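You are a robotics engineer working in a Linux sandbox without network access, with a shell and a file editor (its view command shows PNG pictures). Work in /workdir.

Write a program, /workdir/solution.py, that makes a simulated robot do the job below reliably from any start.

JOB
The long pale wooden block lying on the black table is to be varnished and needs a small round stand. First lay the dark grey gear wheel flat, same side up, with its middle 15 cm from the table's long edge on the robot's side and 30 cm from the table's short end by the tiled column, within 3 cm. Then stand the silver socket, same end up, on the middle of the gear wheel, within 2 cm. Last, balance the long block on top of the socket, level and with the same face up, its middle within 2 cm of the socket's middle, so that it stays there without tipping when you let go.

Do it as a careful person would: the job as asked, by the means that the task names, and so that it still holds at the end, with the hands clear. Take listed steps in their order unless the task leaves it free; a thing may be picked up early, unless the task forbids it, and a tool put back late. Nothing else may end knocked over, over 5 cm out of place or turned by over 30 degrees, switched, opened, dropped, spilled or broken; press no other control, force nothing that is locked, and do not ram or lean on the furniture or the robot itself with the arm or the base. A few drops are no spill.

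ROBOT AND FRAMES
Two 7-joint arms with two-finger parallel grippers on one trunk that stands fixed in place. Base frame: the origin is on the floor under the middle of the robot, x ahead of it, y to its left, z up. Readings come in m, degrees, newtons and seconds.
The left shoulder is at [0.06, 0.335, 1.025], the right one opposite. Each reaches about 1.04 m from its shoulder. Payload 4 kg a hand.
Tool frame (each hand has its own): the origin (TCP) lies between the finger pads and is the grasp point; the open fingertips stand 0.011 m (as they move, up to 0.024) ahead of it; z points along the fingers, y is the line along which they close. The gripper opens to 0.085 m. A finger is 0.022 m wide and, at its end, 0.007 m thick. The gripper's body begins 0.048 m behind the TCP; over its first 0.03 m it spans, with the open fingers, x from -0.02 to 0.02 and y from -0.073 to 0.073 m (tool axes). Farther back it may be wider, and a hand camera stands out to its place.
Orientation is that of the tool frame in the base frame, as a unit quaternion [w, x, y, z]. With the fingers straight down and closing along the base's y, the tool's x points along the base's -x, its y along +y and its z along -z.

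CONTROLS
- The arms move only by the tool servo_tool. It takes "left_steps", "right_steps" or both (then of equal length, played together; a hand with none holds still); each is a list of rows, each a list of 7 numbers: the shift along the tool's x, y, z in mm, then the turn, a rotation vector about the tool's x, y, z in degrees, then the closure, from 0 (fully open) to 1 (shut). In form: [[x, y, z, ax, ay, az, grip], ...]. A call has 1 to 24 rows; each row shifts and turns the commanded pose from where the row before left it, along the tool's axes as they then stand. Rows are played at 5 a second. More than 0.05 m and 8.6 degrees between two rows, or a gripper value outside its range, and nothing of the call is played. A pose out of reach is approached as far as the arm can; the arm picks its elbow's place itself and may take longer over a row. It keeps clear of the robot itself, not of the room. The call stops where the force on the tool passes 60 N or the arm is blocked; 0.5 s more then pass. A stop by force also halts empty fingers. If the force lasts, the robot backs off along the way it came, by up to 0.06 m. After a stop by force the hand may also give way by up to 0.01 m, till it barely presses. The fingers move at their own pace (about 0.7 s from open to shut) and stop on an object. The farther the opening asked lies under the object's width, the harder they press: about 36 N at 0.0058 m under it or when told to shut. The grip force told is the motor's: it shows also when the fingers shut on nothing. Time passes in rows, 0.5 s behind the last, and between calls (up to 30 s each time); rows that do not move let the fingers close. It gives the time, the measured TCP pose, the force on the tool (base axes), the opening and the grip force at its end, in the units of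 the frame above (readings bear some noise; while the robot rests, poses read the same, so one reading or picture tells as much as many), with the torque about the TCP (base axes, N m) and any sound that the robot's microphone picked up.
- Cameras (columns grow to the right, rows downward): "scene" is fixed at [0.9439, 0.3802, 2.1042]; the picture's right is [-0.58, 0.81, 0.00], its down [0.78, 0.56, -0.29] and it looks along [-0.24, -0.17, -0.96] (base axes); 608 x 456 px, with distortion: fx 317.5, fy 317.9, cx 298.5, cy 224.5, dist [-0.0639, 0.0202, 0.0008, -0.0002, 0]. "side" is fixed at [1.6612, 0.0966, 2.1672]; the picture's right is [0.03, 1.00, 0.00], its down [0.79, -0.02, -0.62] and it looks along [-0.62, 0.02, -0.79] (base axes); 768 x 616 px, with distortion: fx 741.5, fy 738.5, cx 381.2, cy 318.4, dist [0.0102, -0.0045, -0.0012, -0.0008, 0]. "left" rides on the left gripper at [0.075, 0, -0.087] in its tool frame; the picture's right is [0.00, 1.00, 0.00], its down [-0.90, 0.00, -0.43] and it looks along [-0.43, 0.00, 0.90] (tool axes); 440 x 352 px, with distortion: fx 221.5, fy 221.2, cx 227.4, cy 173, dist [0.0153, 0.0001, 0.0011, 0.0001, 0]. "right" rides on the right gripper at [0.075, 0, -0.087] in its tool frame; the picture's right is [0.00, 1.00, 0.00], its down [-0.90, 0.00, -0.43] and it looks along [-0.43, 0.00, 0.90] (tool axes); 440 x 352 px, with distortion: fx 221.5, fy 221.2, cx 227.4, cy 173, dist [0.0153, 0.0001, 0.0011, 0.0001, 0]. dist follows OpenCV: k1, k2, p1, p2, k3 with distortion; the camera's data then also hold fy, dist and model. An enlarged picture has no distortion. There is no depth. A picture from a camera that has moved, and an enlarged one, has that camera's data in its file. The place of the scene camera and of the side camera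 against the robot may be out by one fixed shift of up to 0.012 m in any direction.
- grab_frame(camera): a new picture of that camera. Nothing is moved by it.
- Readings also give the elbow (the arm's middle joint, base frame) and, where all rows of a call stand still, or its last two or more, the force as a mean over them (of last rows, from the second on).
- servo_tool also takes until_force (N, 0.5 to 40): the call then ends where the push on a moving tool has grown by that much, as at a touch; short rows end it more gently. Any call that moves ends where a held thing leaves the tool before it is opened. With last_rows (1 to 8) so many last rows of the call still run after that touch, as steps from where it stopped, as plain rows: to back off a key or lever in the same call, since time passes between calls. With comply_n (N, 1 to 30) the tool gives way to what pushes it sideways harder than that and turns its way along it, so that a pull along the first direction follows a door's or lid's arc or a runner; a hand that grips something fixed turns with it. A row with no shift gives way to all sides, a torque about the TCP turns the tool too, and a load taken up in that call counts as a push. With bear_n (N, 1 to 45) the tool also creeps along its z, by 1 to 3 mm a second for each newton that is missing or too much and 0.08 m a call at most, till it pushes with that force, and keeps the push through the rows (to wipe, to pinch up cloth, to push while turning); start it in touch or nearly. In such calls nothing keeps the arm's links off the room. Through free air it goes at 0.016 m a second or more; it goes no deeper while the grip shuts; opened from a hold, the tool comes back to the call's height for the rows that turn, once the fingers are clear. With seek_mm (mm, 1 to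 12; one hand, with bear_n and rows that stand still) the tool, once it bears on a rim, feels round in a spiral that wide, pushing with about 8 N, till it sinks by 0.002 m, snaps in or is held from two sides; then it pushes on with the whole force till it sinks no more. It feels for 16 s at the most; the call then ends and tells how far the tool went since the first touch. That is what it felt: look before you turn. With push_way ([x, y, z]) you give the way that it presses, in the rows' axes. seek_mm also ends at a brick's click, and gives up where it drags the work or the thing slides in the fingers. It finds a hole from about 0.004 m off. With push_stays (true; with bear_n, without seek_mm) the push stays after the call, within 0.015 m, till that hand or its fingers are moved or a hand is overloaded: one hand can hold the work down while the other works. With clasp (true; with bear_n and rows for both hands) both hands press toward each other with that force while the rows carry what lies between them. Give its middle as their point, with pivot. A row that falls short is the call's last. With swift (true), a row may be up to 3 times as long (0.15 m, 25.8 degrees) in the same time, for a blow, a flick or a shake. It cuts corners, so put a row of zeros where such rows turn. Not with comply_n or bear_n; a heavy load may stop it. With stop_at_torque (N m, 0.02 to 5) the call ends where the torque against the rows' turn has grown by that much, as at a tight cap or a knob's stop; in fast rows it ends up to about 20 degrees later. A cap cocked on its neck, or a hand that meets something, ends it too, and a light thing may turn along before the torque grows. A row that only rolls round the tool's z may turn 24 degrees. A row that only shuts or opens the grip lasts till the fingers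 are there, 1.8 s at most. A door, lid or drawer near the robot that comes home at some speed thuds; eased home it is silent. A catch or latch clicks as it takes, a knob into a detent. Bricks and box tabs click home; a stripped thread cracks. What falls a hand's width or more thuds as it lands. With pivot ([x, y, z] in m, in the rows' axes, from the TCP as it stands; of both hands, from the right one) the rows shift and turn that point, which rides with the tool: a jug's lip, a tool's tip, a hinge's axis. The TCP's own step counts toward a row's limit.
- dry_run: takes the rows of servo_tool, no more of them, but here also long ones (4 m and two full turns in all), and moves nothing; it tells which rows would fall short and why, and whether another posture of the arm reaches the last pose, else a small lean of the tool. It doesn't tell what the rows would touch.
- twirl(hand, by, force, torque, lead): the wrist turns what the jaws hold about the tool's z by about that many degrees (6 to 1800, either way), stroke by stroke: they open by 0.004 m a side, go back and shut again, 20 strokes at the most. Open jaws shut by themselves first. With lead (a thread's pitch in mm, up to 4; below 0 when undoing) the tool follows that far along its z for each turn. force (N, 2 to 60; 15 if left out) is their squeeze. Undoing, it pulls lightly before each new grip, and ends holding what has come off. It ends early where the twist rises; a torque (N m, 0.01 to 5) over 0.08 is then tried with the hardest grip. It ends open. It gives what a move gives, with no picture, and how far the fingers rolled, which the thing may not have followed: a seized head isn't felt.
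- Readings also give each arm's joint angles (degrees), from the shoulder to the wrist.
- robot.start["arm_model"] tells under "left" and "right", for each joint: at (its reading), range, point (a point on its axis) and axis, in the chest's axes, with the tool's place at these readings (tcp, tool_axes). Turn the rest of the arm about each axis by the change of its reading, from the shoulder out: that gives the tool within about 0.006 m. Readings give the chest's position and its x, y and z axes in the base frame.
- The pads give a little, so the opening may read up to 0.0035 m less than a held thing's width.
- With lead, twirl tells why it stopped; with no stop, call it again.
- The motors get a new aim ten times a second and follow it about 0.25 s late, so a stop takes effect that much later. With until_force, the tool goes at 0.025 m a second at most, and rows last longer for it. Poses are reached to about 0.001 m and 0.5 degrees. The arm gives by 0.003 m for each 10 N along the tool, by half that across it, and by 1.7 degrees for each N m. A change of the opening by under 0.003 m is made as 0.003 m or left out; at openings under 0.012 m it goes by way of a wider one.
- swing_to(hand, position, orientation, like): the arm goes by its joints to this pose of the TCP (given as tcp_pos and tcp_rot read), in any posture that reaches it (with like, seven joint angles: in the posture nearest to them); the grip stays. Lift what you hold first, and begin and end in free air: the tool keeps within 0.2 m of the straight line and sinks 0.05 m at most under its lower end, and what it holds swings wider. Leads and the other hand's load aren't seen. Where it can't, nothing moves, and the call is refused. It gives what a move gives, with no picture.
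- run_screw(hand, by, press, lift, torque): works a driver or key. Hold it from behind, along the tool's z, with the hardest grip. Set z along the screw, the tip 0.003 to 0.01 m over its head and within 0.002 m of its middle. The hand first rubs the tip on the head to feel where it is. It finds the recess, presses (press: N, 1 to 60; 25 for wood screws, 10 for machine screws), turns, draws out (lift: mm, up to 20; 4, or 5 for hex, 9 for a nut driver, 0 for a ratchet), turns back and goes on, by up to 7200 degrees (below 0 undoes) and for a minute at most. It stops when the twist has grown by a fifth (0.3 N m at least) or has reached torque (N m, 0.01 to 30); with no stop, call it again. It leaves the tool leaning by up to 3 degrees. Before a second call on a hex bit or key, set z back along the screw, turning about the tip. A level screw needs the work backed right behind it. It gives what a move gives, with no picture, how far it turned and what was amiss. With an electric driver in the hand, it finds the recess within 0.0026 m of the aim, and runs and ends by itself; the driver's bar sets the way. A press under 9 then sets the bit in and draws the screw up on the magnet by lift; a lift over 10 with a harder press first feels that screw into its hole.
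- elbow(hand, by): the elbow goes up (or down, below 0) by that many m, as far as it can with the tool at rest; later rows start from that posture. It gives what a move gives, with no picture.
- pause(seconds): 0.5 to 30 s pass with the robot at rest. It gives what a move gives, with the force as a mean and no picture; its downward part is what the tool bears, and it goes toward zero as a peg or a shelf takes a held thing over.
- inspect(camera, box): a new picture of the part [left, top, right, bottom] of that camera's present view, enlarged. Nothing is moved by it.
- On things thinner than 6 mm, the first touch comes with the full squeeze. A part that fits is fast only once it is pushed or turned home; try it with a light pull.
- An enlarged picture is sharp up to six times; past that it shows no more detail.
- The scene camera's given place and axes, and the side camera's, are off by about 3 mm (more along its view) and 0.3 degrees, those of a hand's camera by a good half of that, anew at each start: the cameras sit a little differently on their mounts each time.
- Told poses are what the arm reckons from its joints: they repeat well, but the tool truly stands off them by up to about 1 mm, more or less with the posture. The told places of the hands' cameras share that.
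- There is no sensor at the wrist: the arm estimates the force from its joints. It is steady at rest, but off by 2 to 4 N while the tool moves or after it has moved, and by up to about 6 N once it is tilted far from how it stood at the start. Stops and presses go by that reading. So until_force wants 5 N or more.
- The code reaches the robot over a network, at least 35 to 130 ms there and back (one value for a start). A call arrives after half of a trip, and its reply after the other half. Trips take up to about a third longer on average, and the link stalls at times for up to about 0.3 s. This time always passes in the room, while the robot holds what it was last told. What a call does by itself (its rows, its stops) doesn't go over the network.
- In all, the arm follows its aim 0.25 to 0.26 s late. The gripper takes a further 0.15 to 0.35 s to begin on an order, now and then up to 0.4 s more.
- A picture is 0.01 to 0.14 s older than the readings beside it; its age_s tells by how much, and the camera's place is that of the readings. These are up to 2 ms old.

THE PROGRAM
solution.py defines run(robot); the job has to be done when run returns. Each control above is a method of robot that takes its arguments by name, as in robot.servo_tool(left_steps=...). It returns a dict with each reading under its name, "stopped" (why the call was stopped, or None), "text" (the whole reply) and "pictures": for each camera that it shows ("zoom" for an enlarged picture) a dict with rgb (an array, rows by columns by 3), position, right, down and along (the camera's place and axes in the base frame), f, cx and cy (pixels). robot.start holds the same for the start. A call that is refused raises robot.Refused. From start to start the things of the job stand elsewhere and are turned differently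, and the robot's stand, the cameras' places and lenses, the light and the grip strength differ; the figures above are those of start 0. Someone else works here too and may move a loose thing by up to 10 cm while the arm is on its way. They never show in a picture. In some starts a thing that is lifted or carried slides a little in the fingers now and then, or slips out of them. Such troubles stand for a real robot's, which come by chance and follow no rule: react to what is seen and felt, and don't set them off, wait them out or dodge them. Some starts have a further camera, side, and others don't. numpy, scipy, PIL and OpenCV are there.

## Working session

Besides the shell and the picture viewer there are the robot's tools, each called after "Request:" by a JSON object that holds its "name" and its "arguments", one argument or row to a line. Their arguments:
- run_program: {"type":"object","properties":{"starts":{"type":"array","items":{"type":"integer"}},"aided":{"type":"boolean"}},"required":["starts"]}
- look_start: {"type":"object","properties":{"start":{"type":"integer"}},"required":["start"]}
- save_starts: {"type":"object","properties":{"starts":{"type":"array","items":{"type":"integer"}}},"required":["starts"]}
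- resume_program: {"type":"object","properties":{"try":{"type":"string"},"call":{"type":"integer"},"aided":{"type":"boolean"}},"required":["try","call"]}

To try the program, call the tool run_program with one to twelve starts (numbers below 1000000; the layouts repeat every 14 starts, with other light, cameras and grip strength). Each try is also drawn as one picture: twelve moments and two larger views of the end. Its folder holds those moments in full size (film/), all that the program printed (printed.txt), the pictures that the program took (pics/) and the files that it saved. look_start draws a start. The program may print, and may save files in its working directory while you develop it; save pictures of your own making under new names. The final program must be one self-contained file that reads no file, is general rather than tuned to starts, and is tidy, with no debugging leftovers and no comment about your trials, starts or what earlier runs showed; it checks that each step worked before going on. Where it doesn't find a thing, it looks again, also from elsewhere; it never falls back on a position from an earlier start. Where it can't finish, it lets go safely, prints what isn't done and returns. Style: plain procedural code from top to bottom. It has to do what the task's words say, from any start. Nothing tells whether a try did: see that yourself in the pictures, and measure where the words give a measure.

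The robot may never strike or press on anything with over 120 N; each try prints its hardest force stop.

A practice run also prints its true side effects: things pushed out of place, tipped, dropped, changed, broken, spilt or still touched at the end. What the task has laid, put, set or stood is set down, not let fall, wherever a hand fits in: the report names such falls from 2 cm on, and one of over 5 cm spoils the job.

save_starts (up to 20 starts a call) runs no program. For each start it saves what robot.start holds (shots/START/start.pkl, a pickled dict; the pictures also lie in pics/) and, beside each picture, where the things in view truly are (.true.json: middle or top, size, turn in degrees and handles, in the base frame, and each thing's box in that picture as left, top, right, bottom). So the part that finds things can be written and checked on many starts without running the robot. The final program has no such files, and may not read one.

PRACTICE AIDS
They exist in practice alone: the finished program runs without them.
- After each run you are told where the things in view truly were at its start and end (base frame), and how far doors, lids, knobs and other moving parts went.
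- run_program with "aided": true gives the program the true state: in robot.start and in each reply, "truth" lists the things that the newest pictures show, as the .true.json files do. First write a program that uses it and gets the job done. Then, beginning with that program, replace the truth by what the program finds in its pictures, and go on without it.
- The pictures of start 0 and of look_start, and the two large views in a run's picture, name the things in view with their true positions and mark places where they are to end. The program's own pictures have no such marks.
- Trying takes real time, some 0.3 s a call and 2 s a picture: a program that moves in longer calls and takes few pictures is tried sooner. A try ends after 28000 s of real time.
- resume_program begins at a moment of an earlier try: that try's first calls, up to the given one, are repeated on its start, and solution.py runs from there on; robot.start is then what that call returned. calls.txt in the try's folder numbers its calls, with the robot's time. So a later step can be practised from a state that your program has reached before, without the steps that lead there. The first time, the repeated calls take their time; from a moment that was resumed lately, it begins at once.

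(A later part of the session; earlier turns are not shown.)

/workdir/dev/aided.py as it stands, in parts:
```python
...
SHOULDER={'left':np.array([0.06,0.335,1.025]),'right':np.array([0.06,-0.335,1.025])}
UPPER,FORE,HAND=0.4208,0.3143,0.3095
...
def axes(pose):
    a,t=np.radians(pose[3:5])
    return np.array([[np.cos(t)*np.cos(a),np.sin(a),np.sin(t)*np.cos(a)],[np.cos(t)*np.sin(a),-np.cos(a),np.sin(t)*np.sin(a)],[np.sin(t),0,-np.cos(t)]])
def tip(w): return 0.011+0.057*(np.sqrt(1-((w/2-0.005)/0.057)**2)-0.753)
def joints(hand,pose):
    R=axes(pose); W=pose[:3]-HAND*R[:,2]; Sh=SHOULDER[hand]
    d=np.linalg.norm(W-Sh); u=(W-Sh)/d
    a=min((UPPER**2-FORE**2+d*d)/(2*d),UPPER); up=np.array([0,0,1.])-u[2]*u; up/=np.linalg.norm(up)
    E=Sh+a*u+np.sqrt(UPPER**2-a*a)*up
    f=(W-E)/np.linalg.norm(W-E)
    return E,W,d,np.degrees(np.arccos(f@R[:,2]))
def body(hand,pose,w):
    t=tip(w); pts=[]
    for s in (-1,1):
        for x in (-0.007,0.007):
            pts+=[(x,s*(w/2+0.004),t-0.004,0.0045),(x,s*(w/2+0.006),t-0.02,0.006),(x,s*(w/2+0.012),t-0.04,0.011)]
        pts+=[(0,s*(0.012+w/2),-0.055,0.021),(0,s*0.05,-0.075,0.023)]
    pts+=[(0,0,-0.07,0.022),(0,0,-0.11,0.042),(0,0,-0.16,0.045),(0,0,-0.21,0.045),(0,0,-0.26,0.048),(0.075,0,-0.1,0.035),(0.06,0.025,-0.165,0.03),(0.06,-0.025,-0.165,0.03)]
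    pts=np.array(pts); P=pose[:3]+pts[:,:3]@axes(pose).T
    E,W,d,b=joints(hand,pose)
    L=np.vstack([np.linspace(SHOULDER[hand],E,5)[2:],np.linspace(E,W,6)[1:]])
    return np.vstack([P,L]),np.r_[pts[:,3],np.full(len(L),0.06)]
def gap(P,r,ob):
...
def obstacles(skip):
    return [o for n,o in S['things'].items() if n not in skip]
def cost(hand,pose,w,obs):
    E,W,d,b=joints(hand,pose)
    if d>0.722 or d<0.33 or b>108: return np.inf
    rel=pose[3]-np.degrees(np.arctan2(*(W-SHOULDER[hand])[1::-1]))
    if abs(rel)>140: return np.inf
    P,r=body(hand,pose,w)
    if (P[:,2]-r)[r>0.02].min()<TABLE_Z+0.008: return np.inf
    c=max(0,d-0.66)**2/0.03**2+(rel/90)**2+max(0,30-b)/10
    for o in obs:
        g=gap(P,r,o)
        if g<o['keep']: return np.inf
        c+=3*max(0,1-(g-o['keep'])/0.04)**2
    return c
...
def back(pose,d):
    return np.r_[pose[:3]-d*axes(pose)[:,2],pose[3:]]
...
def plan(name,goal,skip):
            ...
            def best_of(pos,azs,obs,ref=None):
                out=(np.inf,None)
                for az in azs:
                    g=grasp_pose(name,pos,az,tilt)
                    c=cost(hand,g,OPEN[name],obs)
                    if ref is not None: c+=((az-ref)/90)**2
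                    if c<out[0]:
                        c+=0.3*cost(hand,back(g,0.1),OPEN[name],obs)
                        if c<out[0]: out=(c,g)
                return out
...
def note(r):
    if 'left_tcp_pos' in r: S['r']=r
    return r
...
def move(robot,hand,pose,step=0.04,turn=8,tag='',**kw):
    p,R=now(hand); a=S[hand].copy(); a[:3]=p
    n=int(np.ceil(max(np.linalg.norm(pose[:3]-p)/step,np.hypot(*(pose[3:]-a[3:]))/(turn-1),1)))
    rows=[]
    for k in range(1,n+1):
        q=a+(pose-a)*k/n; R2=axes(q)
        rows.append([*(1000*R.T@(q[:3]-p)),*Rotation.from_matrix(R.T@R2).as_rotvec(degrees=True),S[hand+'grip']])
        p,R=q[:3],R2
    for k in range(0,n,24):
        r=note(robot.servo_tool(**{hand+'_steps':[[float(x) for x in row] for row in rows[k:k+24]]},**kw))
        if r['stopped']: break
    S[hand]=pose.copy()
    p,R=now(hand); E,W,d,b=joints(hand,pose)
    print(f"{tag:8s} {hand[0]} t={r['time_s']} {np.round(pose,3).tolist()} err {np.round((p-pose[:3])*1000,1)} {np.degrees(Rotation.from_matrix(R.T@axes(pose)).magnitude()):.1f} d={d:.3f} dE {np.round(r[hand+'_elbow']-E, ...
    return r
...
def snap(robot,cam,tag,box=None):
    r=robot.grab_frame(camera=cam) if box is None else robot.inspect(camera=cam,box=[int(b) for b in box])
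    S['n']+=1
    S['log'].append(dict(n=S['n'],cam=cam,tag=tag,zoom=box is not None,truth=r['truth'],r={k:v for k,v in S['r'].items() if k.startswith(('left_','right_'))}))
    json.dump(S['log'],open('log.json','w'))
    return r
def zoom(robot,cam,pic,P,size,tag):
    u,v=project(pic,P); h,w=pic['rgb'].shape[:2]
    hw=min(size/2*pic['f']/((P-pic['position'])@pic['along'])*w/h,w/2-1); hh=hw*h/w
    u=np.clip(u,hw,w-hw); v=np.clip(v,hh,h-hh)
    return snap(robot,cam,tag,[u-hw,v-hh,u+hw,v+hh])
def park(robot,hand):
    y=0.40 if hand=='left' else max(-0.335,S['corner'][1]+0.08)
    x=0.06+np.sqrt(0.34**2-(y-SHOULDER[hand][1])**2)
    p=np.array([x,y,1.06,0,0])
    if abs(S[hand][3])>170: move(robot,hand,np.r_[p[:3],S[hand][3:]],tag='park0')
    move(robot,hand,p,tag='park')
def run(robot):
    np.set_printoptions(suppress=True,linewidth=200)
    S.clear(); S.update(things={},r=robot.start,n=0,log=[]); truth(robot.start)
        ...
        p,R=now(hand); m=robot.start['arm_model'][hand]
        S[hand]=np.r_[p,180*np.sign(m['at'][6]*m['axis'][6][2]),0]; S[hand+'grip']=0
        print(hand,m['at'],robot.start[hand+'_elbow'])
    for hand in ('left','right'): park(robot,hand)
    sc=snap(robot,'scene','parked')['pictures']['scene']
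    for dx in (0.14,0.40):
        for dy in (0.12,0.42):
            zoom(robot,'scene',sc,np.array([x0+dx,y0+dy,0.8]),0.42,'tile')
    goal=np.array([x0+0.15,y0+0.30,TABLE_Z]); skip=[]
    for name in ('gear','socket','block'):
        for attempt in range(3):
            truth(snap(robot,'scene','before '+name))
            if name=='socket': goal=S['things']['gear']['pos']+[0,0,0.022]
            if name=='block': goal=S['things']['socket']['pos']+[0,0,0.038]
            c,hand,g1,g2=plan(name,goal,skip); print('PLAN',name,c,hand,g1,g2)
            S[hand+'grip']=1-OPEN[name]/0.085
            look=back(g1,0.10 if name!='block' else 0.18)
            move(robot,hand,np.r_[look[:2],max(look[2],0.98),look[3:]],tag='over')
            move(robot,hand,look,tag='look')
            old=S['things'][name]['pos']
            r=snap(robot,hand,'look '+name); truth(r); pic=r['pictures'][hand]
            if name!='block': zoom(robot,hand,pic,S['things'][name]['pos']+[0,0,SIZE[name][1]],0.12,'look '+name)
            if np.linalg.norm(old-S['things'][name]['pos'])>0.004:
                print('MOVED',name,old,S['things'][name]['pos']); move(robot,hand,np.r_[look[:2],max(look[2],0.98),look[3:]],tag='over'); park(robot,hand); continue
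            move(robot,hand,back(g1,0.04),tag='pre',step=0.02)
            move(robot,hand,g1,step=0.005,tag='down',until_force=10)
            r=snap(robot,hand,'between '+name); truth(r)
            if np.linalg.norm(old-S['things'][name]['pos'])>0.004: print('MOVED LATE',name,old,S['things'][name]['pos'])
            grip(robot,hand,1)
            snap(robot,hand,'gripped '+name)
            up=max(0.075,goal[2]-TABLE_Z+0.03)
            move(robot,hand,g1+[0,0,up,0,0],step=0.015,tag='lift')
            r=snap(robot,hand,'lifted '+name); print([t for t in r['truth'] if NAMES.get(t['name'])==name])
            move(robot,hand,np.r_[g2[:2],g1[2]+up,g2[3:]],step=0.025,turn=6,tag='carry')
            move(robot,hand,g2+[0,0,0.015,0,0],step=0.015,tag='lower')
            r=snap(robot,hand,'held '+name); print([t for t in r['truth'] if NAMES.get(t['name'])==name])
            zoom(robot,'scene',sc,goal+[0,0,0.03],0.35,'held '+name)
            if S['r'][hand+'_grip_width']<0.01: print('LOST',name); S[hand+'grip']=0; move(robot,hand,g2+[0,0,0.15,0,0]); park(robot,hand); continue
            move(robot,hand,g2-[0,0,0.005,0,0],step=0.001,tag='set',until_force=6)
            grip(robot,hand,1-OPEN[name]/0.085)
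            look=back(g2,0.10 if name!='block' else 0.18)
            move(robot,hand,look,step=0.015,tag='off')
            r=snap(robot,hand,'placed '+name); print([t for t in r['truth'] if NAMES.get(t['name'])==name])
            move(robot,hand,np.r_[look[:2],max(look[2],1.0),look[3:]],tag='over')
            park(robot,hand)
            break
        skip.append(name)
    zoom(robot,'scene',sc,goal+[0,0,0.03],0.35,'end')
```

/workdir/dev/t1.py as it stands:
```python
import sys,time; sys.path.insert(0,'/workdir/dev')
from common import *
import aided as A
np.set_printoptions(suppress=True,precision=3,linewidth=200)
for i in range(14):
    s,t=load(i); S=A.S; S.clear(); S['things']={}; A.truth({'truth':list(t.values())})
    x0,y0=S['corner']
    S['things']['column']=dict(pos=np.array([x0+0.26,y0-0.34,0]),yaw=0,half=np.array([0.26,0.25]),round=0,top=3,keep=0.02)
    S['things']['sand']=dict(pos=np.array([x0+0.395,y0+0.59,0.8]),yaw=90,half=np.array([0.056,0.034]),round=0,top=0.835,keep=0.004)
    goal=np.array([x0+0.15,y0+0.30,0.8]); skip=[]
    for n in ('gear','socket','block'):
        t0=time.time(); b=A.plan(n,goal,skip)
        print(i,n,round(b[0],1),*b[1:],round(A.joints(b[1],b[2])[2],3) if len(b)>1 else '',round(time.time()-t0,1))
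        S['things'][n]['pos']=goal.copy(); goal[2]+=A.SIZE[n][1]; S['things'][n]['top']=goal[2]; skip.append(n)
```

View /workdir/dev/out/t.png

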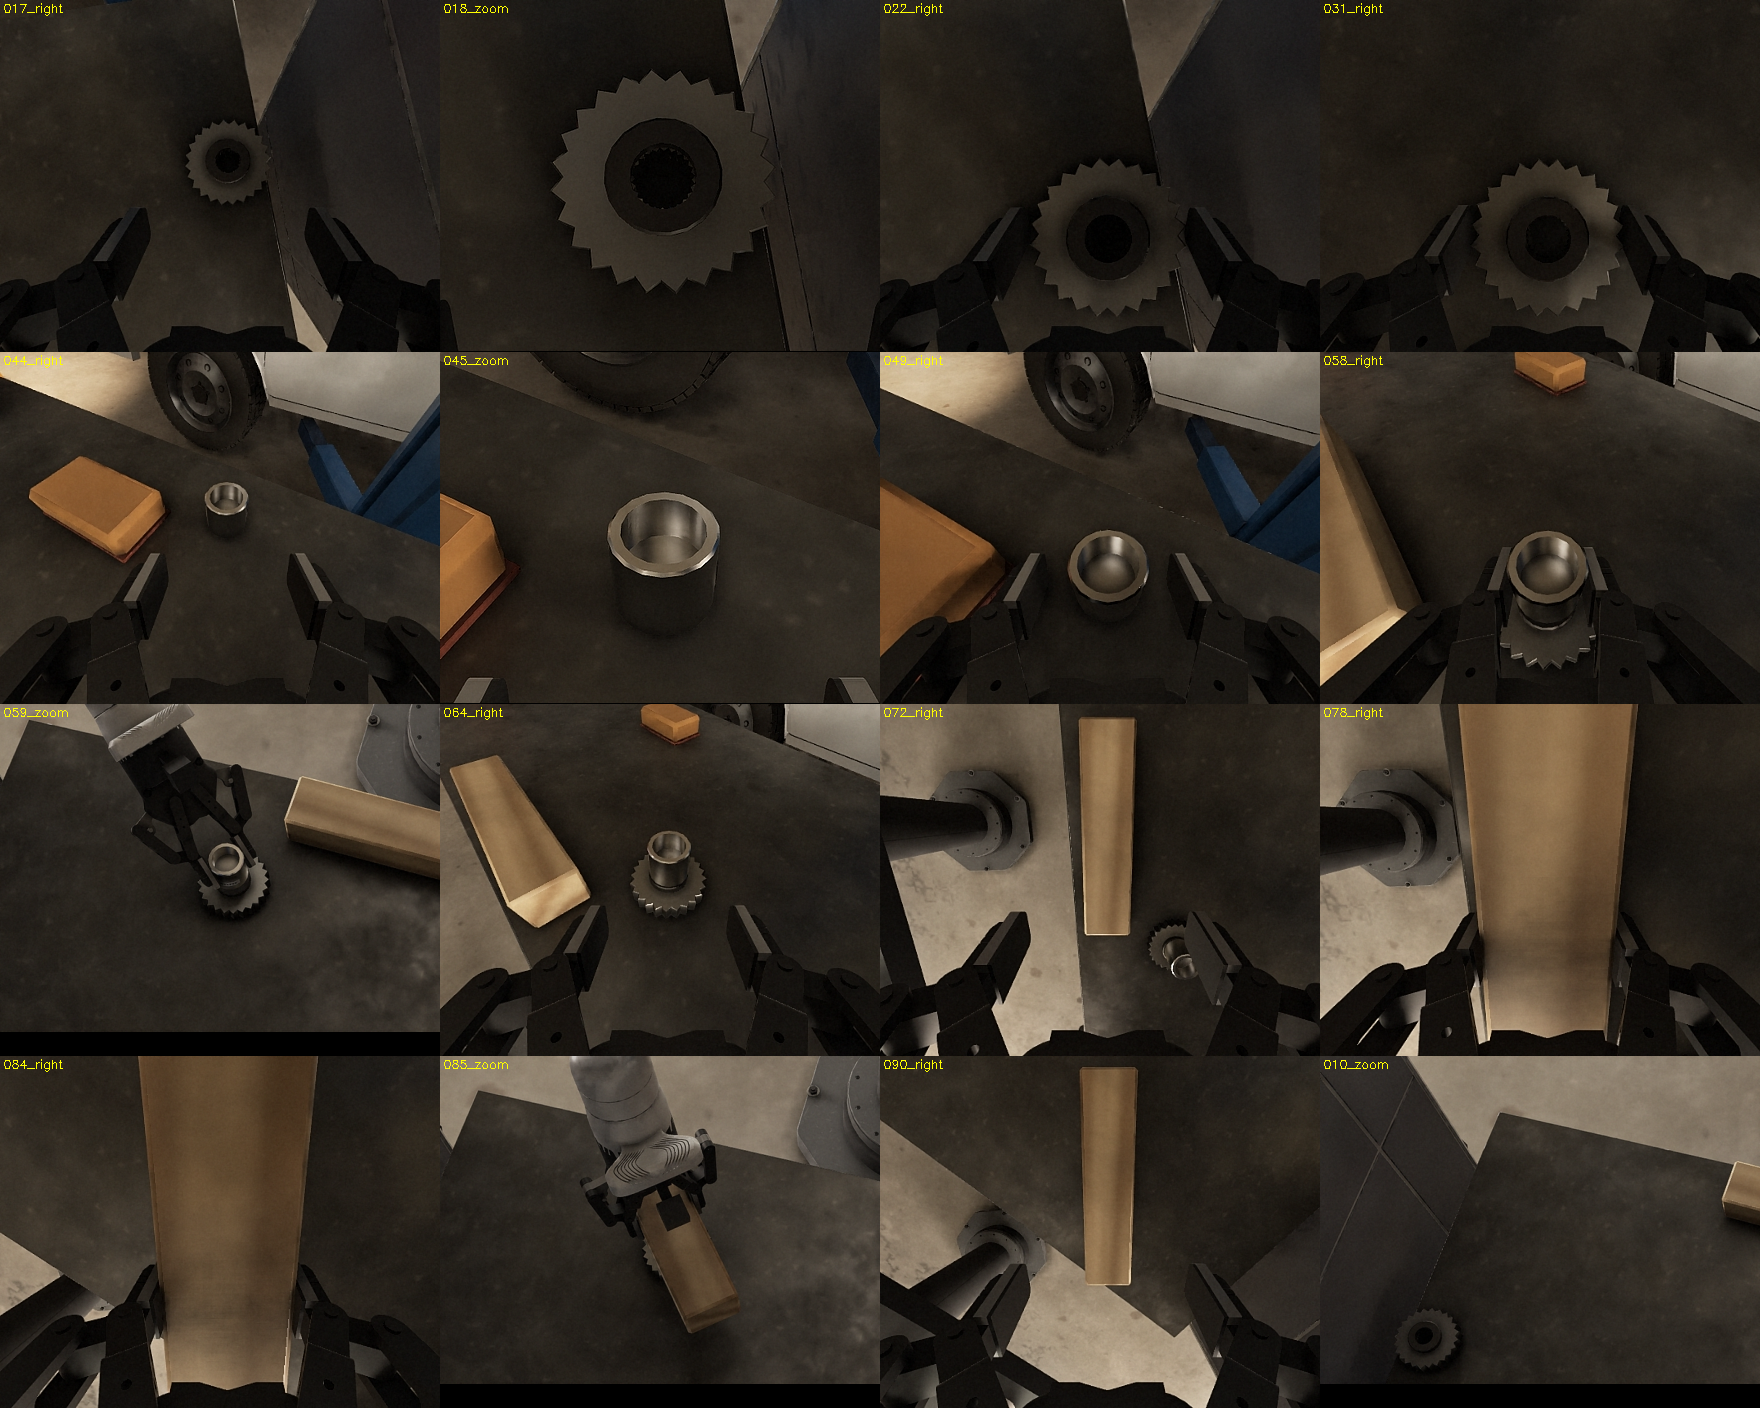

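```bash
cd /workdir; python3 - <<'E'
s=open('dev/aided.py').read()
s=s.replace("S={}\n","S={}\ndef print(*a):\n    open('notes.txt','a').write(' '.join(map(str,a))+'\\n')\n",1)
s=s.replace("def joints(hand,pose):","def joints(hand,pose,sw=0):")
s=s.replace("    E=Sh+a*u+np.sqrt(UPPER**2-a*a)*up\n","    E=Sh+a*u+np.sqrt(UPPER**2-a*a)*(up*np.cos(sw)+np.cross(u,up)*np.sin(sw))\n")
s=s.replace("""    E,W,d,b=joints(hand,pose)
    L=np.vstack([np.linspace(SHOULDER[hand],E,5)[2:],np.linspace(E,W,6)[1:]])
""","""    L=[]
    for sw in (-0.7,0,0.7):
        E,W,d,b=joints(hand,pose,sw)
        L+=[np.linspace(SHOULDER[hand],E,5)[2:],np.linspace(E,W,6)[1:]]
    L=np.vstack(L)
""")
s=s.replace("(rel/90)**2+","(rel/90)**2+(rel*np.sin(np.radians(pose[4]))/30)**2+")
s=s.replace("cost(hand,back(g,0.1),OPEN[name],obs)","cost(hand,back(g,0.05),OPEN[name],obs)")
s=s.replace("OPEN={","""def view(hand,name,g):
    p=back(g,0.10 if name!='block' else 0.18)
    if name=='block': p[:3]+=0.02*axes(g)[:,0]
    while joints(hand,p)[2]>0.712:
        u=SHOULDER[hand]-joints(hand,p)[1]; p[:2]+=0.005*u[:2]/np.linalg.norm(u[:2])
    return p
def over(hand,p,z):
    p=np.r_[p[:2],max(p[2],z),p[3:]]
    while joints(hand,p)[2]>0.712:
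        u=SHOULDER[hand]-joints(hand,p)[1]; p[:2]+=0.005*u[:2]/np.linalg.norm(u[:2])
    return p
OPEN={""")
s=s.replace("look=back(g1,0.10 if name!='block' else 0.18)","look=view(hand,name,g1)").replace("look=back(g2,0.10 if name!='block' else 0.18)","move(robot,hand,back(g2,0.05),step=0.01,tag='off'); look=view(hand,name,g2)")
s=s.replace("np.r_[look[:2],max(look[2],0.98),look[3:]]","over(hand,look,0.98)").replace("np.r_[look[:2],max(look[2],1.0),look[3:]]","over(hand,look,1.0)")
s=s.replace("    move(robot,hand,p,tag='park')\n","    move(robot,hand,p,tag='park')\n    r=note(robot.elbow(hand=hand,by=0.2)); print('elbow',r['time_s'],r[hand+'_joint angles'],r['stopped'])\n")
s=s.replace("    goal=np.array([x0+0.15","""    p=np.array([x0+0.07,y0+0.17,1.04,0,0]); h=min(('left','right'),key=lambda h:cost(h,p,0.085,obstacles([])))
    move(robot,h,p,tag='corner'); snap(robot,h,'corner'); park(robot,h)
    goal=np.array([x0+0.15""")
s=s.replace("            snap(robot,hand,'gripped '+name)\n","            snap(robot,hand,'gripped '+name)\n            if name=='block': zoom(robot,'scene',sc,old+[0,0,0.03],0.35,'gripped '+name)\n")
s=s.replace("[0,0,0.022]\n","[0,0,0.026]\n")
s=s.replace("{r['stopped'] or ''}","{(r['stopped'] or '')[:120]} {[l for l in r['text'].split(chr(10)) if 'sound' in l or 'hear' in l]}")
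open('dev/aided.py','w').write(s)
E
cp dev/aided.py solution.py; python3 dev/t1.py | awk '{print $1,$2,$3,$4,$(NF-1)}' | tr '\n' ';'
```

```text
0 gear 0.1 right 0.518;0 socket 1.0 left 0.643;0 block 3.5 right 0.665;1 gear 6.1 right 0.691;1 socket 0.6 right 0.581;1 block 3.5 left 0.578;2 gear 3.9 right 0.674;2 socket 1.0 left 0.652;2 block 4.7 right 0.689;3 gear 2.7 right 0.67;3 socket 1.0 left 0.662;3 block 4.9 left 0.617;4 gear 3.0 right 0.691;4 socket 14.5 right 0.72;4 block 1.2 right 0.63;5 gear 0.4 right 0.672;5 socket 3.9 right 0.684;5 block 1.9 right 0.667;6 gear 0.7 left 0.668;6 socket 6.8 right 0.695;6 block 2.5 left 0.603;7 gear 0.9 right 0.509;7 socket 0.7 right 0.651;7 block 3.0 left 0.628;8 gear 0.5 right 0.663;8 socket 10.9 right 0.715;8 block 0.7 right 0.663;9 gear 4.1 right 0.683;9 socket 8.7 left 0.69;9 block 5.2 left 0.688;10 gear 7.3 right 0.705;10 socket 0.5 right 0.589;10 block 0.7 right 0.608;11 gear 0.0 right 0.522;11 socket 0.5 right 0.664;11 block 11.0 left 0.715;12 gear 10.8 left 0.713;12 socket 5.1 left 0.694;12 block 1.5 left 0.665;13 gear 2.0 right 0.676;13 socket 1.6 left 0.67;13 block 2.0 right 0.681;
```

Request:
{"name": "run_program", "arguments": {
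  "starts": [0,1,2,3,5,6,7,8,9,10,11,12],
  "aided": true
}}

```text
start 0: the program ran to its end; ended at 203 s after 166 calls; force stops 0; side effects: none; picture: runs/004_start0/film.png
truly, at the start (base frame, m): gear wheel middle [0.594, -0.307, 0.811], turned -53.0 degrees; far black table top top [0.797, 0.165, 0.8], turned 0.0 degrees; socket middle [0.789, 0.084, 0.819], turned 107.0 degrees; wooden block middle [0.582, 0.233, 0.825], turned 88.0 degrees
truly, at the end (base frame, m): gear wheel middle [0.686, -0.129, 0.811], turned -46.0 degrees; far black table top top [0.797, 0.165, 0.8], turned 0.0 degrees; socket middle [0.687, -0.128, 0.845], turned 76.0 degrees; wooden block middle [0.687, -0.127, 0.889], turned 40.0 degrees

start 1: the program ran to its end; ended at 118 s after 90 calls; force stops 0; side effects: none; picture: runs/004_start1/film.png
truly, at the start (base frame, m): gear wheel middle [0.925, -0.289, 0.811], turned -4.0 degrees; far black table top top [0.747, 0.165, 0.8], turned 0.0 degrees; socket middle [0.618, -0.221, 0.819], turned -142.0 degrees; wooden block middle [0.624, 0.19, 0.825], turned 88.0 degrees
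truly, at the end (base frame, m): gear wheel middle [0.635, -0.13, 0.811], turned 56.0 degrees; far black table top top [0.747, 0.165, 0.8], turned 0.0 degrees; socket middle [0.635, -0.129, 0.845], turned -162.0 degrees; wooden block middle [0.635, -0.129, 0.889], turned 130.0 degrees

start 2: the program ran to its end; ended at 123 s after 90 calls; force stops 0; side effects: none; picture: runs/004_start2/film.png
truly, at the start (base frame, m): gear wheel middle [0.902, -0.229, 0.811], turned -15.0 degrees; far black table top top [0.798, 0.165, 0.8], turned 0.0 degrees; socket middle [0.803, 0.097, 0.819], turned 46.0 degrees; wooden block middle [0.625, 0.215, 0.825], turned 88.0 degrees
truly, at the end (base frame, m): gear wheel middle [0.685, -0.129, 0.811], turned -45.0 degrees; far black table top top [0.798, 0.165, 0.8], turned 0.0 degrees; socket middle [0.686, -0.129, 0.845], turned 37.0 degrees; wooden block middle [0.686, -0.128, 0.889], turned 40.0 degrees

start 3: the program ran to its end; ended at 123 s after 90 calls; force stops 0; side effects: none; picture: runs/004_start3/film.png
truly, at the start (base frame, m): gear wheel middle [0.834, -0.059, 0.811], turned -41.0 degrees; far black table top top [0.798, 0.165, 0.8], turned 0.0 degrees; socket middle [0.801, 0.059, 0.819], turned 146.0 degrees; wooden block middle [0.661, 0.167, 0.825], turned 88.0 degrees
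truly, at the end (base frame, m): gear wheel middle [0.687, -0.13, 0.811], turned -11.0 degrees; far black table top top [0.798, 0.165, 0.8], turned 0.0 degrees; socket middle [0.686, -0.131, 0.845], turned 136.0 degrees; wooden block middle [0.687, -0.131, 0.889], turned 140.0 degrees

start 5: the program ran to its end; ended at 114 s after 90 calls; force stops 0; side effects: none; picture: runs/004_start5/film.png
truly, at the start (base frame, m): gear wheel middle [0.7, -0.01, 0.811], turned -93.0 degrees; far black table top top [0.797, 0.215, 0.8], turned 0.0 degrees; socket middle [0.87, -0.036, 0.819], turned -140.0 degrees; wooden block middle [0.563, 0.202, 0.825], turned 88.0 degrees
truly, at the end (base frame, m): gear wheel middle [0.683, -0.082, 0.811], turned -105.0 degrees; far black table top top [0.797, 0.215, 0.8], turned 0.0 degrees; socket middle [0.684, -0.082, 0.845], turned -171.0 degrees; wooden block middle [0.685, -0.081, 0.889], turned 40.0 degrees

start 6: the program ran to its end; ended at 158 s after 128 calls; force stops 0; side effects: socket x14 tipped; picture: runs/004_start6/film.png
truly, at the start (base frame, m): gear wheel middle [0.751, 0.001, 0.811], turned 22.0 degrees; far black table top top [0.747, 0.215, 0.8], turned 0.0 degrees; socket middle [0.962, -0.112, 0.819], turned 34.0 degrees; wooden block middle [0.646, 0.212, 0.825], turned 88.0 degrees
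truly, at the end (base frame, m): gear wheel middle [0.634, -0.081, 0.811], turned 22.0 degrees; far black table top top [0.747, 0.215, 0.8], turned 0.0 degrees; socket middle [0.634, -0.083, 0.845], turned 109.0 degrees; wooden block middle [0.633, -0.083, 0.888], turned 140.0 degrees

start 7: the program ran to its end; ended at 133 s after 109 calls; force stops 0; side effects: none; picture: runs/004_start7/film.png
truly, at the start (base frame, m): gear wheel middle [0.635, -0.345, 0.811], turned 55.0 degrees; far black table top top [0.748, 0.165, 0.8], turned 0.0 degrees; socket middle [0.785, -0.134, 0.819], turned 76.0 degrees; wooden block middle [0.662, 0.099, 0.825], turned 88.0 degrees
truly, at the end (base frame, m): gear wheel middle [0.635, -0.13, 0.811], turned 85.0 degrees; far black table top top [0.748, 0.165, 0.8], turned 0.0 degrees; socket middle [0.636, -0.129, 0.845], turned 46.0 degrees; wooden block middle [0.637, -0.129, 0.889], turned 130.0 degrees

start 8: the program ran to its end; ended at 157 s after 128 calls; force stops 0; side effects: none; picture: runs/004_start8/film.png
truly, at the start (base frame, m): gear wheel middle [0.757, -0.223, 0.811], turned -87.0 degrees; far black table top top [0.748, 0.215, 0.8], turned 0.0 degrees; socket middle [0.99, -0.042, 0.819], turned -28.0 degrees; wooden block middle [0.542, 0.104, 0.825], turned 88.0 degrees
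truly, at the end (base frame, m): gear wheel middle [0.636, -0.08, 0.811], turned -93.0 degrees; far black table top top [0.748, 0.215, 0.8], turned 0.0 degrees; socket middle [0.635, -0.08, 0.845], turned -26.0 degrees; wooden block middle [0.636, -0.079, 0.889], turned 50.0 degrees

start 9: the program ran to its end; ended at 169 s after 123 calls; force stops 0; side effects: none; picture: runs/004_start9/film.png
truly, at the start (base frame, m): gear wheel middle [0.911, -0.222, 0.811], turned 16.0 degrees; far black table top top [0.797, 0.215, 0.8], turned 0.0 degrees; socket middle [0.953, 0.031, 0.819], turned 157.0 degrees; wooden block middle [0.736, 0.237, 0.825], turned 88.0 degrees
truly, at the end (base frame, m): gear wheel middle [0.667, -0.055, 0.811], turned -6.0 degrees; far black table top top [0.797, 0.215, 0.8], turned 0.0 degrees; socket middle [0.668, -0.056, 0.845], turned 137.0 degrees; wooden block middle [0.668, -0.057, 0.889], turned 130.0 degrees

start 10: the program ran to its end; ended at 106 s after 90 calls; force stops 0; side effects: none; picture: runs/004_start10/film.png
truly, at the start (base frame, m): gear wheel middle [0.94, -0.314, 0.811], turned 33.0 degrees; far black table top top [0.747, 0.165, 0.8], turned 0.0 degrees; socket middle [0.629, -0.232, 0.819], turned -139.0 degrees; wooden block middle [0.528, 0.034, 0.825], turned 88.0 degrees
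truly, at the end (base frame, m): gear wheel middle [0.641, -0.12, 0.811], turned 17.0 degrees; far black table top top [0.747, 0.165, 0.8], turned 0.0 degrees; socket middle [0.641, -0.12, 0.845], turned -149.0 degrees; wooden block middle [0.641, -0.12, 0.889], turned 50.0 degrees

start 11: the program ran to its end; ended at 165 s after 128 calls; force stops 0; side effects: none; picture: runs/004_start11/film.png
truly, at the start (base frame, m): gear wheel middle [0.545, -0.17, 0.811], turned -155.0 degrees; far black table top top [0.748, 0.165, 0.8], turned 0.0 degrees; socket middle [0.755, -0.093, 0.819], turned 120.0 degrees; wooden block middle [0.763, 0.121, 0.825], turned 88.0 degrees; sanding block middle [0.88, 0.16, 0.817], turned 90.0 degrees
truly, at the end (base frame, m): gear wheel middle [0.636, -0.131, 0.811], turned -153.0 degrees; far black table top top [0.748, 0.165, 0.8], turned 0.0 degrees; socket middle [0.637, -0.132, 0.845], turned 110.0 degrees; wooden block middle [0.636, -0.133, 0.889], turned 130.0 degrees

start 12: the program ran to its end; ended at 118 s after 90 calls; force stops 0; side effects: none; picture: runs/004_start12/film.png
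truly, at the start (base frame, m): gear wheel middle [0.886, -0.125, 0.811], turned -76.0 degrees; far black table top top [0.698, 0.365, 0.8], turned 0.0 degrees; socket middle [0.862, -0.01, 0.819], turned -156.0 degrees; wooden block middle [0.701, 0.207, 0.825], turned 88.0 degrees; sanding block middle [0.83, 0.36, 0.817], turned 90.0 degrees
truly, at the end (base frame, m): gear wheel middle [0.586, 0.07, 0.811], turned -65.0 degrees; far black table top top [0.698, 0.365, 0.8], turned 0.0 degrees; socket middle [0.585, 0.07, 0.845], turned -125.0 degrees; wooden block middle [0.586, 0.07, 0.889], turned 120.0 degrees
```

```bash
cd /workdir; for i in 0 6 7 8 9 10 11; do echo "== $i"; grep -E "MOVED|LOST|left the|thud|sound|no longer|slip|out of" runs/004_start$i/notes.txt | sed -E 's/err .* F / F /' | cut -c1-260; grep "^\[{" runs/004_start$i/notes.txt | grep -v "'tilt': [01]," | cut -c1-170; done
```

```text
== 0
lift     r t=35.7 [0.594, -0.307, 0.893, 0.0, 5.0]  F [0.6, 0.1, 2.6] T [0.09, 0.07, -0.01] w 0.0 stopped in row 5 (right hand): the held thing left the tool; the commanded pose is now the measured one []
LOST gear
carry    l t=90.1 [0.683, -0.127, 0.907, -30.0, 25.0]  F [-1.7, -0.4, -0.3] T [-0.01, -0.25, 0.14] w 0.0 stopped in row 7 (left hand): the held thing left the tool; the commanded pose is now the measured one []
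LOST socket
carry    r t=111.5 [0.683, -0.13, 0.907, 20.0, 20.0]  F [1.5, -0.1, 0.6] T [-0.13, 0.34, -0.06] w 0.0 stopped in row 4 (right hand): the held thing left the tool; the commanded pose is now the measured one []
LOST socket
lift     r t=159.8 [0.582, 0.231, 0.932, 88.0, 30.0]  F [-1.0, 0.9, -1.1] T [-0.1, -0.16, -0.16] w 0.0455 stopped in row 6 (right hand): the held thing left the tool; the commanded pose is now the measured one []
LOST block
== 6
lower    l t=41.0 [0.635, -0.08, 0.835, -30.0, 20.0]  F [-2.0, 4.1, 9.8] T [-0.38, -0.39, -0.22] w 0.0304 stopped in row 4 (left hand): the held thing left the tool; the commanded pose is now the measured one []
carry    r t=68.1 [0.628, -0.083, 0.904, 20.0, 50.0]  F [-0.4, 0.5, -0.8] T [0.02, -0.13, -0.03] w 0.0096 stopped in row 9 (right hand): the held thing left the tool; the commanded pose is now the measured one []
LOST socket
lift     r t=88.9 [0.752, -0.093, 0.899, 20.0, 15.0]  F [-1.1, 1.4, 1.0] T [-0.16, -0.17, -0.15] w 0.0175 stopped in row 5 (right hand): the held thing left the tool; the commanded pose is now the measured one []
LOST socket
[{'name': 'socket', 'centre': [0.754, -0.092, 0.819], 'size': [0.039, 0.039, 0.038], 'yaw': 85.0, 'tilt': 90, 'foot_top_z': [0.793, 0.846]}]
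[{'name': 'socket', 'centre': [0.759, -0.092, 0.819], 'size': [0.039, 0.039, 0.038], 'yaw': 110.0, 'tilt': 90, 'foot_top_z': [0.795, 0.842]}]
[{'name': 'socket', 'centre': [0.759, -0.092, 0.819], 'size': [0.039, 0.039, 0.038], 'yaw': 110.0, 'tilt': 90, 'foot_top_z': [0.795, 0.842]}]
[{'name': 'socket', 'centre': [0.76, -0.093, 0.894], 'size': [0.039, 0.039, 0.038], 'yaw': 110.0, 'tilt': 90, 'foot_top_z': [0.87, 0.918]}]
[{'name': 'socket', 'centre': [0.634, -0.082, 0.864], 'size': [0.039, 0.039, 0.038], 'yaw': 110.0, 'tilt': 90, 'foot_top_z': [0.84, 0.888]}]
[{'name': 'socket', 'centre': [0.633, -0.083, 0.845], 'size': [0.039, 0.039, 0.038], 'yaw': 110.0, 'tilt': 91, 'foot_top_z': [0.821, 0.869]}]
== 7
MOVED LATE socket [ 0.785 -0.134  0.8  ] [ 0.827 -0.08   0.8  ]
LOST socket
== 8
lift     r t=37.3 [0.757, -0.223, 0.894, -10.0, 10.0]  F [0.6, -1.3, 0.8] T [0.28, 0.09, -0.01] w 0.0571 stopped in row 5 (right hand): the held thing left the tool; the commanded pose is now the measured one []
LOST gear
carry    r t=60.2 [0.636, -0.08, 0.894, 0.0, 10.0]  F [0.7, -0.9, 1.3] T [0.27, 0.16, -0.07] w 0.0139 stopped in row 8 (right hand): the held thing left the tool; the commanded pose is now the measured one []
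LOST gear
[{'name': 'socket', 'centre': [0.636, -0.08, 0.857], 'size': [0.039, 0.039, 0.038], 'yaw': -26.0, 'tilt': 2, 'foot_top_z': [0.837, 0.877]}]
== 9
MOVED LATE gear [ 0.911 -0.222  0.8  ] [ 0.918 -0.271  0.8  ]
LOST gear
carry    r t=66.7 [0.685, -0.08, 0.896, -10.0, 35.0]  F [0.3, 2.1, 0.2] T [-0.5, 0.28, -0.2] w 0.0232 stopped in row 5 (right hand): the held thing left the tool; the commanded pose is now the measured one []
LOST gear
carry    r t=90.4 [0.685, -0.08, 0.896, -10.0, 30.0]  F [1.8, 3.4, -0.1] T [-0.42, 0.22, -0.17] w 0.0697 stopped in row 10 (right hand): the held thing left the tool; the commanded pose is now the measured one []
LOST gear
[{'name': 'gear wheel', 'centre': [0.919, -0.245, 0.84], 'size': [0.077, 0.077, 0.022], 'yaw': 17.0, 'tilt': 3, 'foot_top_z': [0.827, 0.853]}]
== 10
lower    r t=41.8 [0.635, -0.13, 0.836, -20.0, 35.0]  F [-1.0, -1.5, 0.3] T [0.16, 0.02, 0.4] w 0.0695 stopped in row 5 (right hand): the held thing left the tool; the commanded pose is now the measured one []
[{'name': 'gear wheel', 'centre': [0.93, -0.316, 0.835], 'size': [0.077, 0.077, 0.022], 'yaw': 33.0, 'tilt': 3, 'foot_top_z': [0.821, 0.849]}]
== 11
lift     r t=37.1 [0.545, -0.17, 0.892, 20.0, 0.0]  F [-2.2, 1.0, -0.9] T [-0.12, -0.26, -0.1] w 0.0456 stopped in row 5 (right hand): the held thing left the tool; the commanded pose is now the measured one []
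LOST gear
lift     r t=59.2 [0.545, -0.17, 0.892, 20.0, 0.0]  F [-1.6, -0.3, 0.2] T [0.01, -0.24, 0.0] w 0.0672 stopped in row 5 (right hand): the held thing left the tool; the commanded pose is now the measured one []
LOST gear
```

```bash
cd /workdir; short(){ sed -E "s/ d=[0-9.]+ dE / dE /; s/q \[[^]]*\] //; s/T \[[^]]*\] //; s/'size': \[[^]]*\], //; s/the commanded pose.*//; s/'name': //; s/ +/ /g" | cut -c1-230; }; sed -n '/PLAN gear/,/PLAN socket/p' runs/004_start10/notes.txt | short; echo; sed -n '/PLAN gear/,/PLAN socket/p' runs/004_start9/notes.txt | grep -vE "^(over|look|park|elbow|pre)" | short
```

```text
PLAN gear 7.310867918498564 right [ 0.94054504 -0.314 0.82081822 0. 35. ] [ 0.63501217 -0.13018641 0.82081822 -20. 35. ]
over r t=27.1 [0.883, -0.314, 0.98, 0.0, 35.0] err [-0.1 2. 0.2] 0.4 dE [ 0. 0.06 -0.01] F [2.7, -1.0, -1.9] w 0.0851 []
look r t=28.8 [0.883, -0.314, 0.903, 0.0, 35.0] err [ 0.3 -0.4 -0.8] 0.3 dE [ 0. 0.07 -0.01] F [1.3, 1.6, -0.2] w 0.0851 []
pre r t=30.2 [0.918, -0.314, 0.854, 0.0, 35.0] err [-0.2 -0.4 -0.4] 0.1 dE [ 0. 0.06 -0.01] F [1.3, -1.3, -1.3] w 0.0851 []
down r t=32.3 [0.941, -0.314, 0.821, 0.0, 35.0] err [ 0.1 -0.5 0.5] 0.1 dE [-0. 0.05 -0.01] F [2.2, 0.7, 0.0] w 0.0851 []
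grip 1 0.0802 22.0 [3.2, 0.1, -0.3]
lift r t=36.3 [0.941, -0.314, 0.896, 0.0, 35.0] err [ -8.8 -2.1 -50.7] 3.4 dE [ 0.01 0.04 -0.03] F [-1.3, -1.7, -6.8] w 0.0802 stopped in row 6 (right hand): the arm was blocked; 
[{'gear wheel', 'centre': [0.93, -0.316, 0.835], 'yaw': 33.0, 'tilt': 3, 'foot_top_z': [0.821, 0.849]}]
carry r t=40.0 [0.635, -0.13, 0.896, -20.0, 35.0] err [-1. 0.5 0.3] 0.2 dE [-0.08 0.16 -0.06] F [1.7, -0.5, -5.7] w 0.0802 []
lower r t=41.8 [0.635, -0.13, 0.836, -20.0, 35.0] err [1.2 0.5 4.4] 0.2 dE [-0.09 0.15 -0.06] F [-1.0, -1.5, 0.3] w 0.0695 stopped in row 5 (right hand): the held thing left the tool; 
[{'gear wheel', 'centre': [0.633, -0.134, 0.811], 'yaw': 14.0, 'tilt': 0, 'foot_top_z': [0.8, 0.822]}]
set r t=42.7 [0.635, -0.13, 0.816, -20.0, 35.0] err [ 3. -2.3 36.4] 0.7 dE [-0.1 0.14 -0.04] F [1.7, -2.7, 6.1] w 0.0019 stopped in row 2 (right hand): the force on the tool changed by as much as was asked; 
grip 0.0 0.0851 0.1 [2.3, -1.3, -1.2]
off r t=46.2 [0.608, -0.12, 0.862, -20.0, 35.0] err [-1. 2.6 -3. ] 0.6 dE [-0.09 0.15 -0.06] F [2.2, -1.0, -0.2] w 0.0851 []
off r t=47.6 [0.581, -0.111, 0.903, -20.0, 35.0] err [-0.1 0.1 0.2] 0.5 dE [-0.1 0.16 -0.06] F [0.8, 1.6, -1.6] w 0.0851 []
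[{'gear wheel', 'centre': [0.641, -0.12, 0.811], 'yaw': 17.0, 'tilt': 0, 'foot_top_z': [0.8, 0.822]}]
over r t=48.9 [0.581, -0.111, 1.0, -20.0, 35.0] err [-0.4 0.9 0.2] 0.2 dE [-0.09 0.17 -0.07] F [0.3, -0.5, -0.9] w 0.0851 []
park r t=51.0 [0.4, -0.335, 1.06, 0.0, 0.0] err [-1.2 1. 0.1] 0.4 dE [ 0. 0.05 -0. ] F [0.2, 0.0, -0.1] w 0.0851 []
elbow 51.9 [63.3, 7.8, 73.3, 100.8, -7.5, 76.8, 11.2] None
PLAN socket 0.20235280255296192 right [ 0.629 -0.232 0.82920386 40. 0. ] [ 0.641 -0.12 0.85520386 30. 0. ]

PLAN gear 4.069864035743644 right [ 0.91153676 -0.22190535 0.82081822 10. 35. ] [ 0.68503676 -0.08009465 0.82081822 -10. 35. ]
down r t=34.7 [0.912, -0.222, 0.821, 10.0, 35.0] err [ 0.5 -2. 9.6] 1.2 dE [ 0.01 -0.06 -0.01] F [0.2, 2.4, 0.4] w 0.0856 stopped in row 8 (right hand): the force on the tool changed by as much as was asked; 
MOVED LATE gear [ 0.911 -0.222 0.8 ] [ 0.918 -0.271 0.8 ]
grip 1 0.0 36.5 [1.0, 2.3, 0.9]
lift r t=38.7 [0.912, -0.222, 0.896, 10.0, 35.0] err [0.4 1. 0.1] 0.4 dE [ 0.01 -0.06 -0.02] F [2.0, 2.2, -0.3] w 0.0 []
[{'gear wheel', 'centre': [0.927, -0.244, 0.811], 'yaw': 17.0, 'tilt': 0, 'foot_top_z': [0.8, 0.822]}]
carry r t=41.8 [0.685, -0.08, 0.896, -10.0, 35.0] err [-0.1 -1.7 -0.1] 0.6 dE [ 0. -0. 0.] F [1.2, 2.4, -0.9] w 0.0 []
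lower r t=43.2 [0.685, -0.08, 0.836, -10.0, 35.0] err [-0.9 0.2 -0.6] 0.4 dE [-0.01 0.01 0. ] F [1.6, 2.0, 0.2] w 0.0 []
[{'gear wheel', 'centre': [0.927, -0.244, 0.811], 'yaw': 17.0, 'tilt': 0, 'foot_top_z': [0.8, 0.822]}]
LOST gear
 r t=45.6 [0.685, -0.08, 0.971, -10.0, 35.0] err [ 0.9 0.3 -0.1] 0.5 dE [ 0.01 -0.01 0. ] F [0.4, 1.8, 0.8] w 0.0853 []
PLAN gear 5.055902263451544 right [ 0.92754504 -0.244 0.82081822 0. 35. ] [ 0.68503676 -0.08009465 0.82081822 -10. 35. ]
down r t=60.1 [0.928, -0.244, 0.821, 0.0, 35.0] err [-0. 0.7 -1. ] 0.1 dE [ 0. -0.02 -0. ] F [-0.1, 2.0, 1.2] w 0.0853 []
grip 1 0.0791 44.4 [1.3, 0.4, -0.9]
lift r t=64.6 [0.928, -0.244, 0.896, 0.0, 35.0] err [ -6.8 -0.2 -38.8] 2.6 dE [ 0.01 -0.02 -0.02] F [1.8, 2.5, -5.2] w 0.0791 stopped in row 6 (right hand): the arm was blocked; 
[{'gear wheel', 'centre': [0.919, -0.245, 0.84], 'yaw': 17.0, 'tilt': 3, 'foot_top_z': [0.827, 0.853]}]
carry r t=66.7 [0.685, -0.08, 0.896, -10.0, 35.0] err [141.5 -99.6 -24. ] 5.7 dE [ 0.09 -0.06 -0.06] F [0.3, 2.1, 0.2] w 0.0232 stopped in row 5 (right hand): the held thing left the tool; 
lower r t=69.7 [0.685, -0.08, 0.836, -10.0, 35.0] err [ 0.8 -0.6 0.5] 0.3 dE [-0.03 0.05 -0.01] F [0.7, 2.2, -0.8] w 0.0 []
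[{'gear wheel', 'centre': [0.879, -0.217, 0.811], 'yaw': 12.0, 'tilt': 0, 'foot_top_z': [0.8, 0.822]}]
LOST gear
 r t=71.4 [0.685, -0.08, 0.971, -10.0, 35.0] err [-0.8 1. -0.5] 0.3 dE [-0.02 0.03 -0. ] F [-0.7, 2.5, -0.9] w 0.0848 []
PLAN gear 2.6749440294493545 right [ 0.87946791 -0.2169175 0.82066744 10. 30. ] [ 0.68496791 -0.0800825 0.82066744 -10. 30. ]
down r t=83.4 [0.879, -0.217, 0.821, 10.0, 30.0] err [-0.1 0.2 -0.3] 0.3 dE [-0. 0. 0.] F [2.0, 3.0, -0.6] w 0.0848 []
grip 1 0.0799 44.6 [1.4, 2.2, 0.7]
lift r t=87.4 [0.879, -0.217, 0.896, 10.0, 30.0] err [-0.2 0. -1.2] 0.2 dE [0. 0. 0.] F [1.1, 1.3, -5.3] w 0.0799 []
[{'gear wheel', 'centre': [0.879, -0.218, 0.884], 'yaw': 12.0, 'tilt': 0, 'foot_top_z': [0.873, 0.895]}]
carry r t=90.4 [0.685, -0.08, 0.896, -10.0, 30.0] err [0.2 0.8 1.9] 0.4 dE [-0.04 0.07 -0.01] F [1.8, 3.4, -0.1] w 0.0697 stopped in row 10 (right hand): the held thing left the tool; 
lower r t=92.0 [0.685, -0.08, 0.836, -10.0, 30.0] err [ 1.4 -0.4 9.9] 0.7 dE [-0.04 0.07 -0.01] F [-2.9, -0.4, 12.4] w 0.0 []
[{'gear wheel', 'centre': [0.668, -0.055, 0.811], 'yaw': -5.0, 'tilt': 0, 'foot_top_z': [0.8, 0.822]}]
LOST gear
 r t=93.7 [0.685, -0.08, 0.971, -10.0, 30.0] err [-0.9 1.2 -9.9] 0.9 dE [-0.03 0.06 -0.01] F [0.4, 2.1, -1.6] w 0.0853 []
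PLAN socket 8.4940467418073 left [ 0.94638189 0.03216695 0.82831986 -10. 55. ] [ 0.66118013 -0.0516399 0.85431986 -30. 55. ]
```

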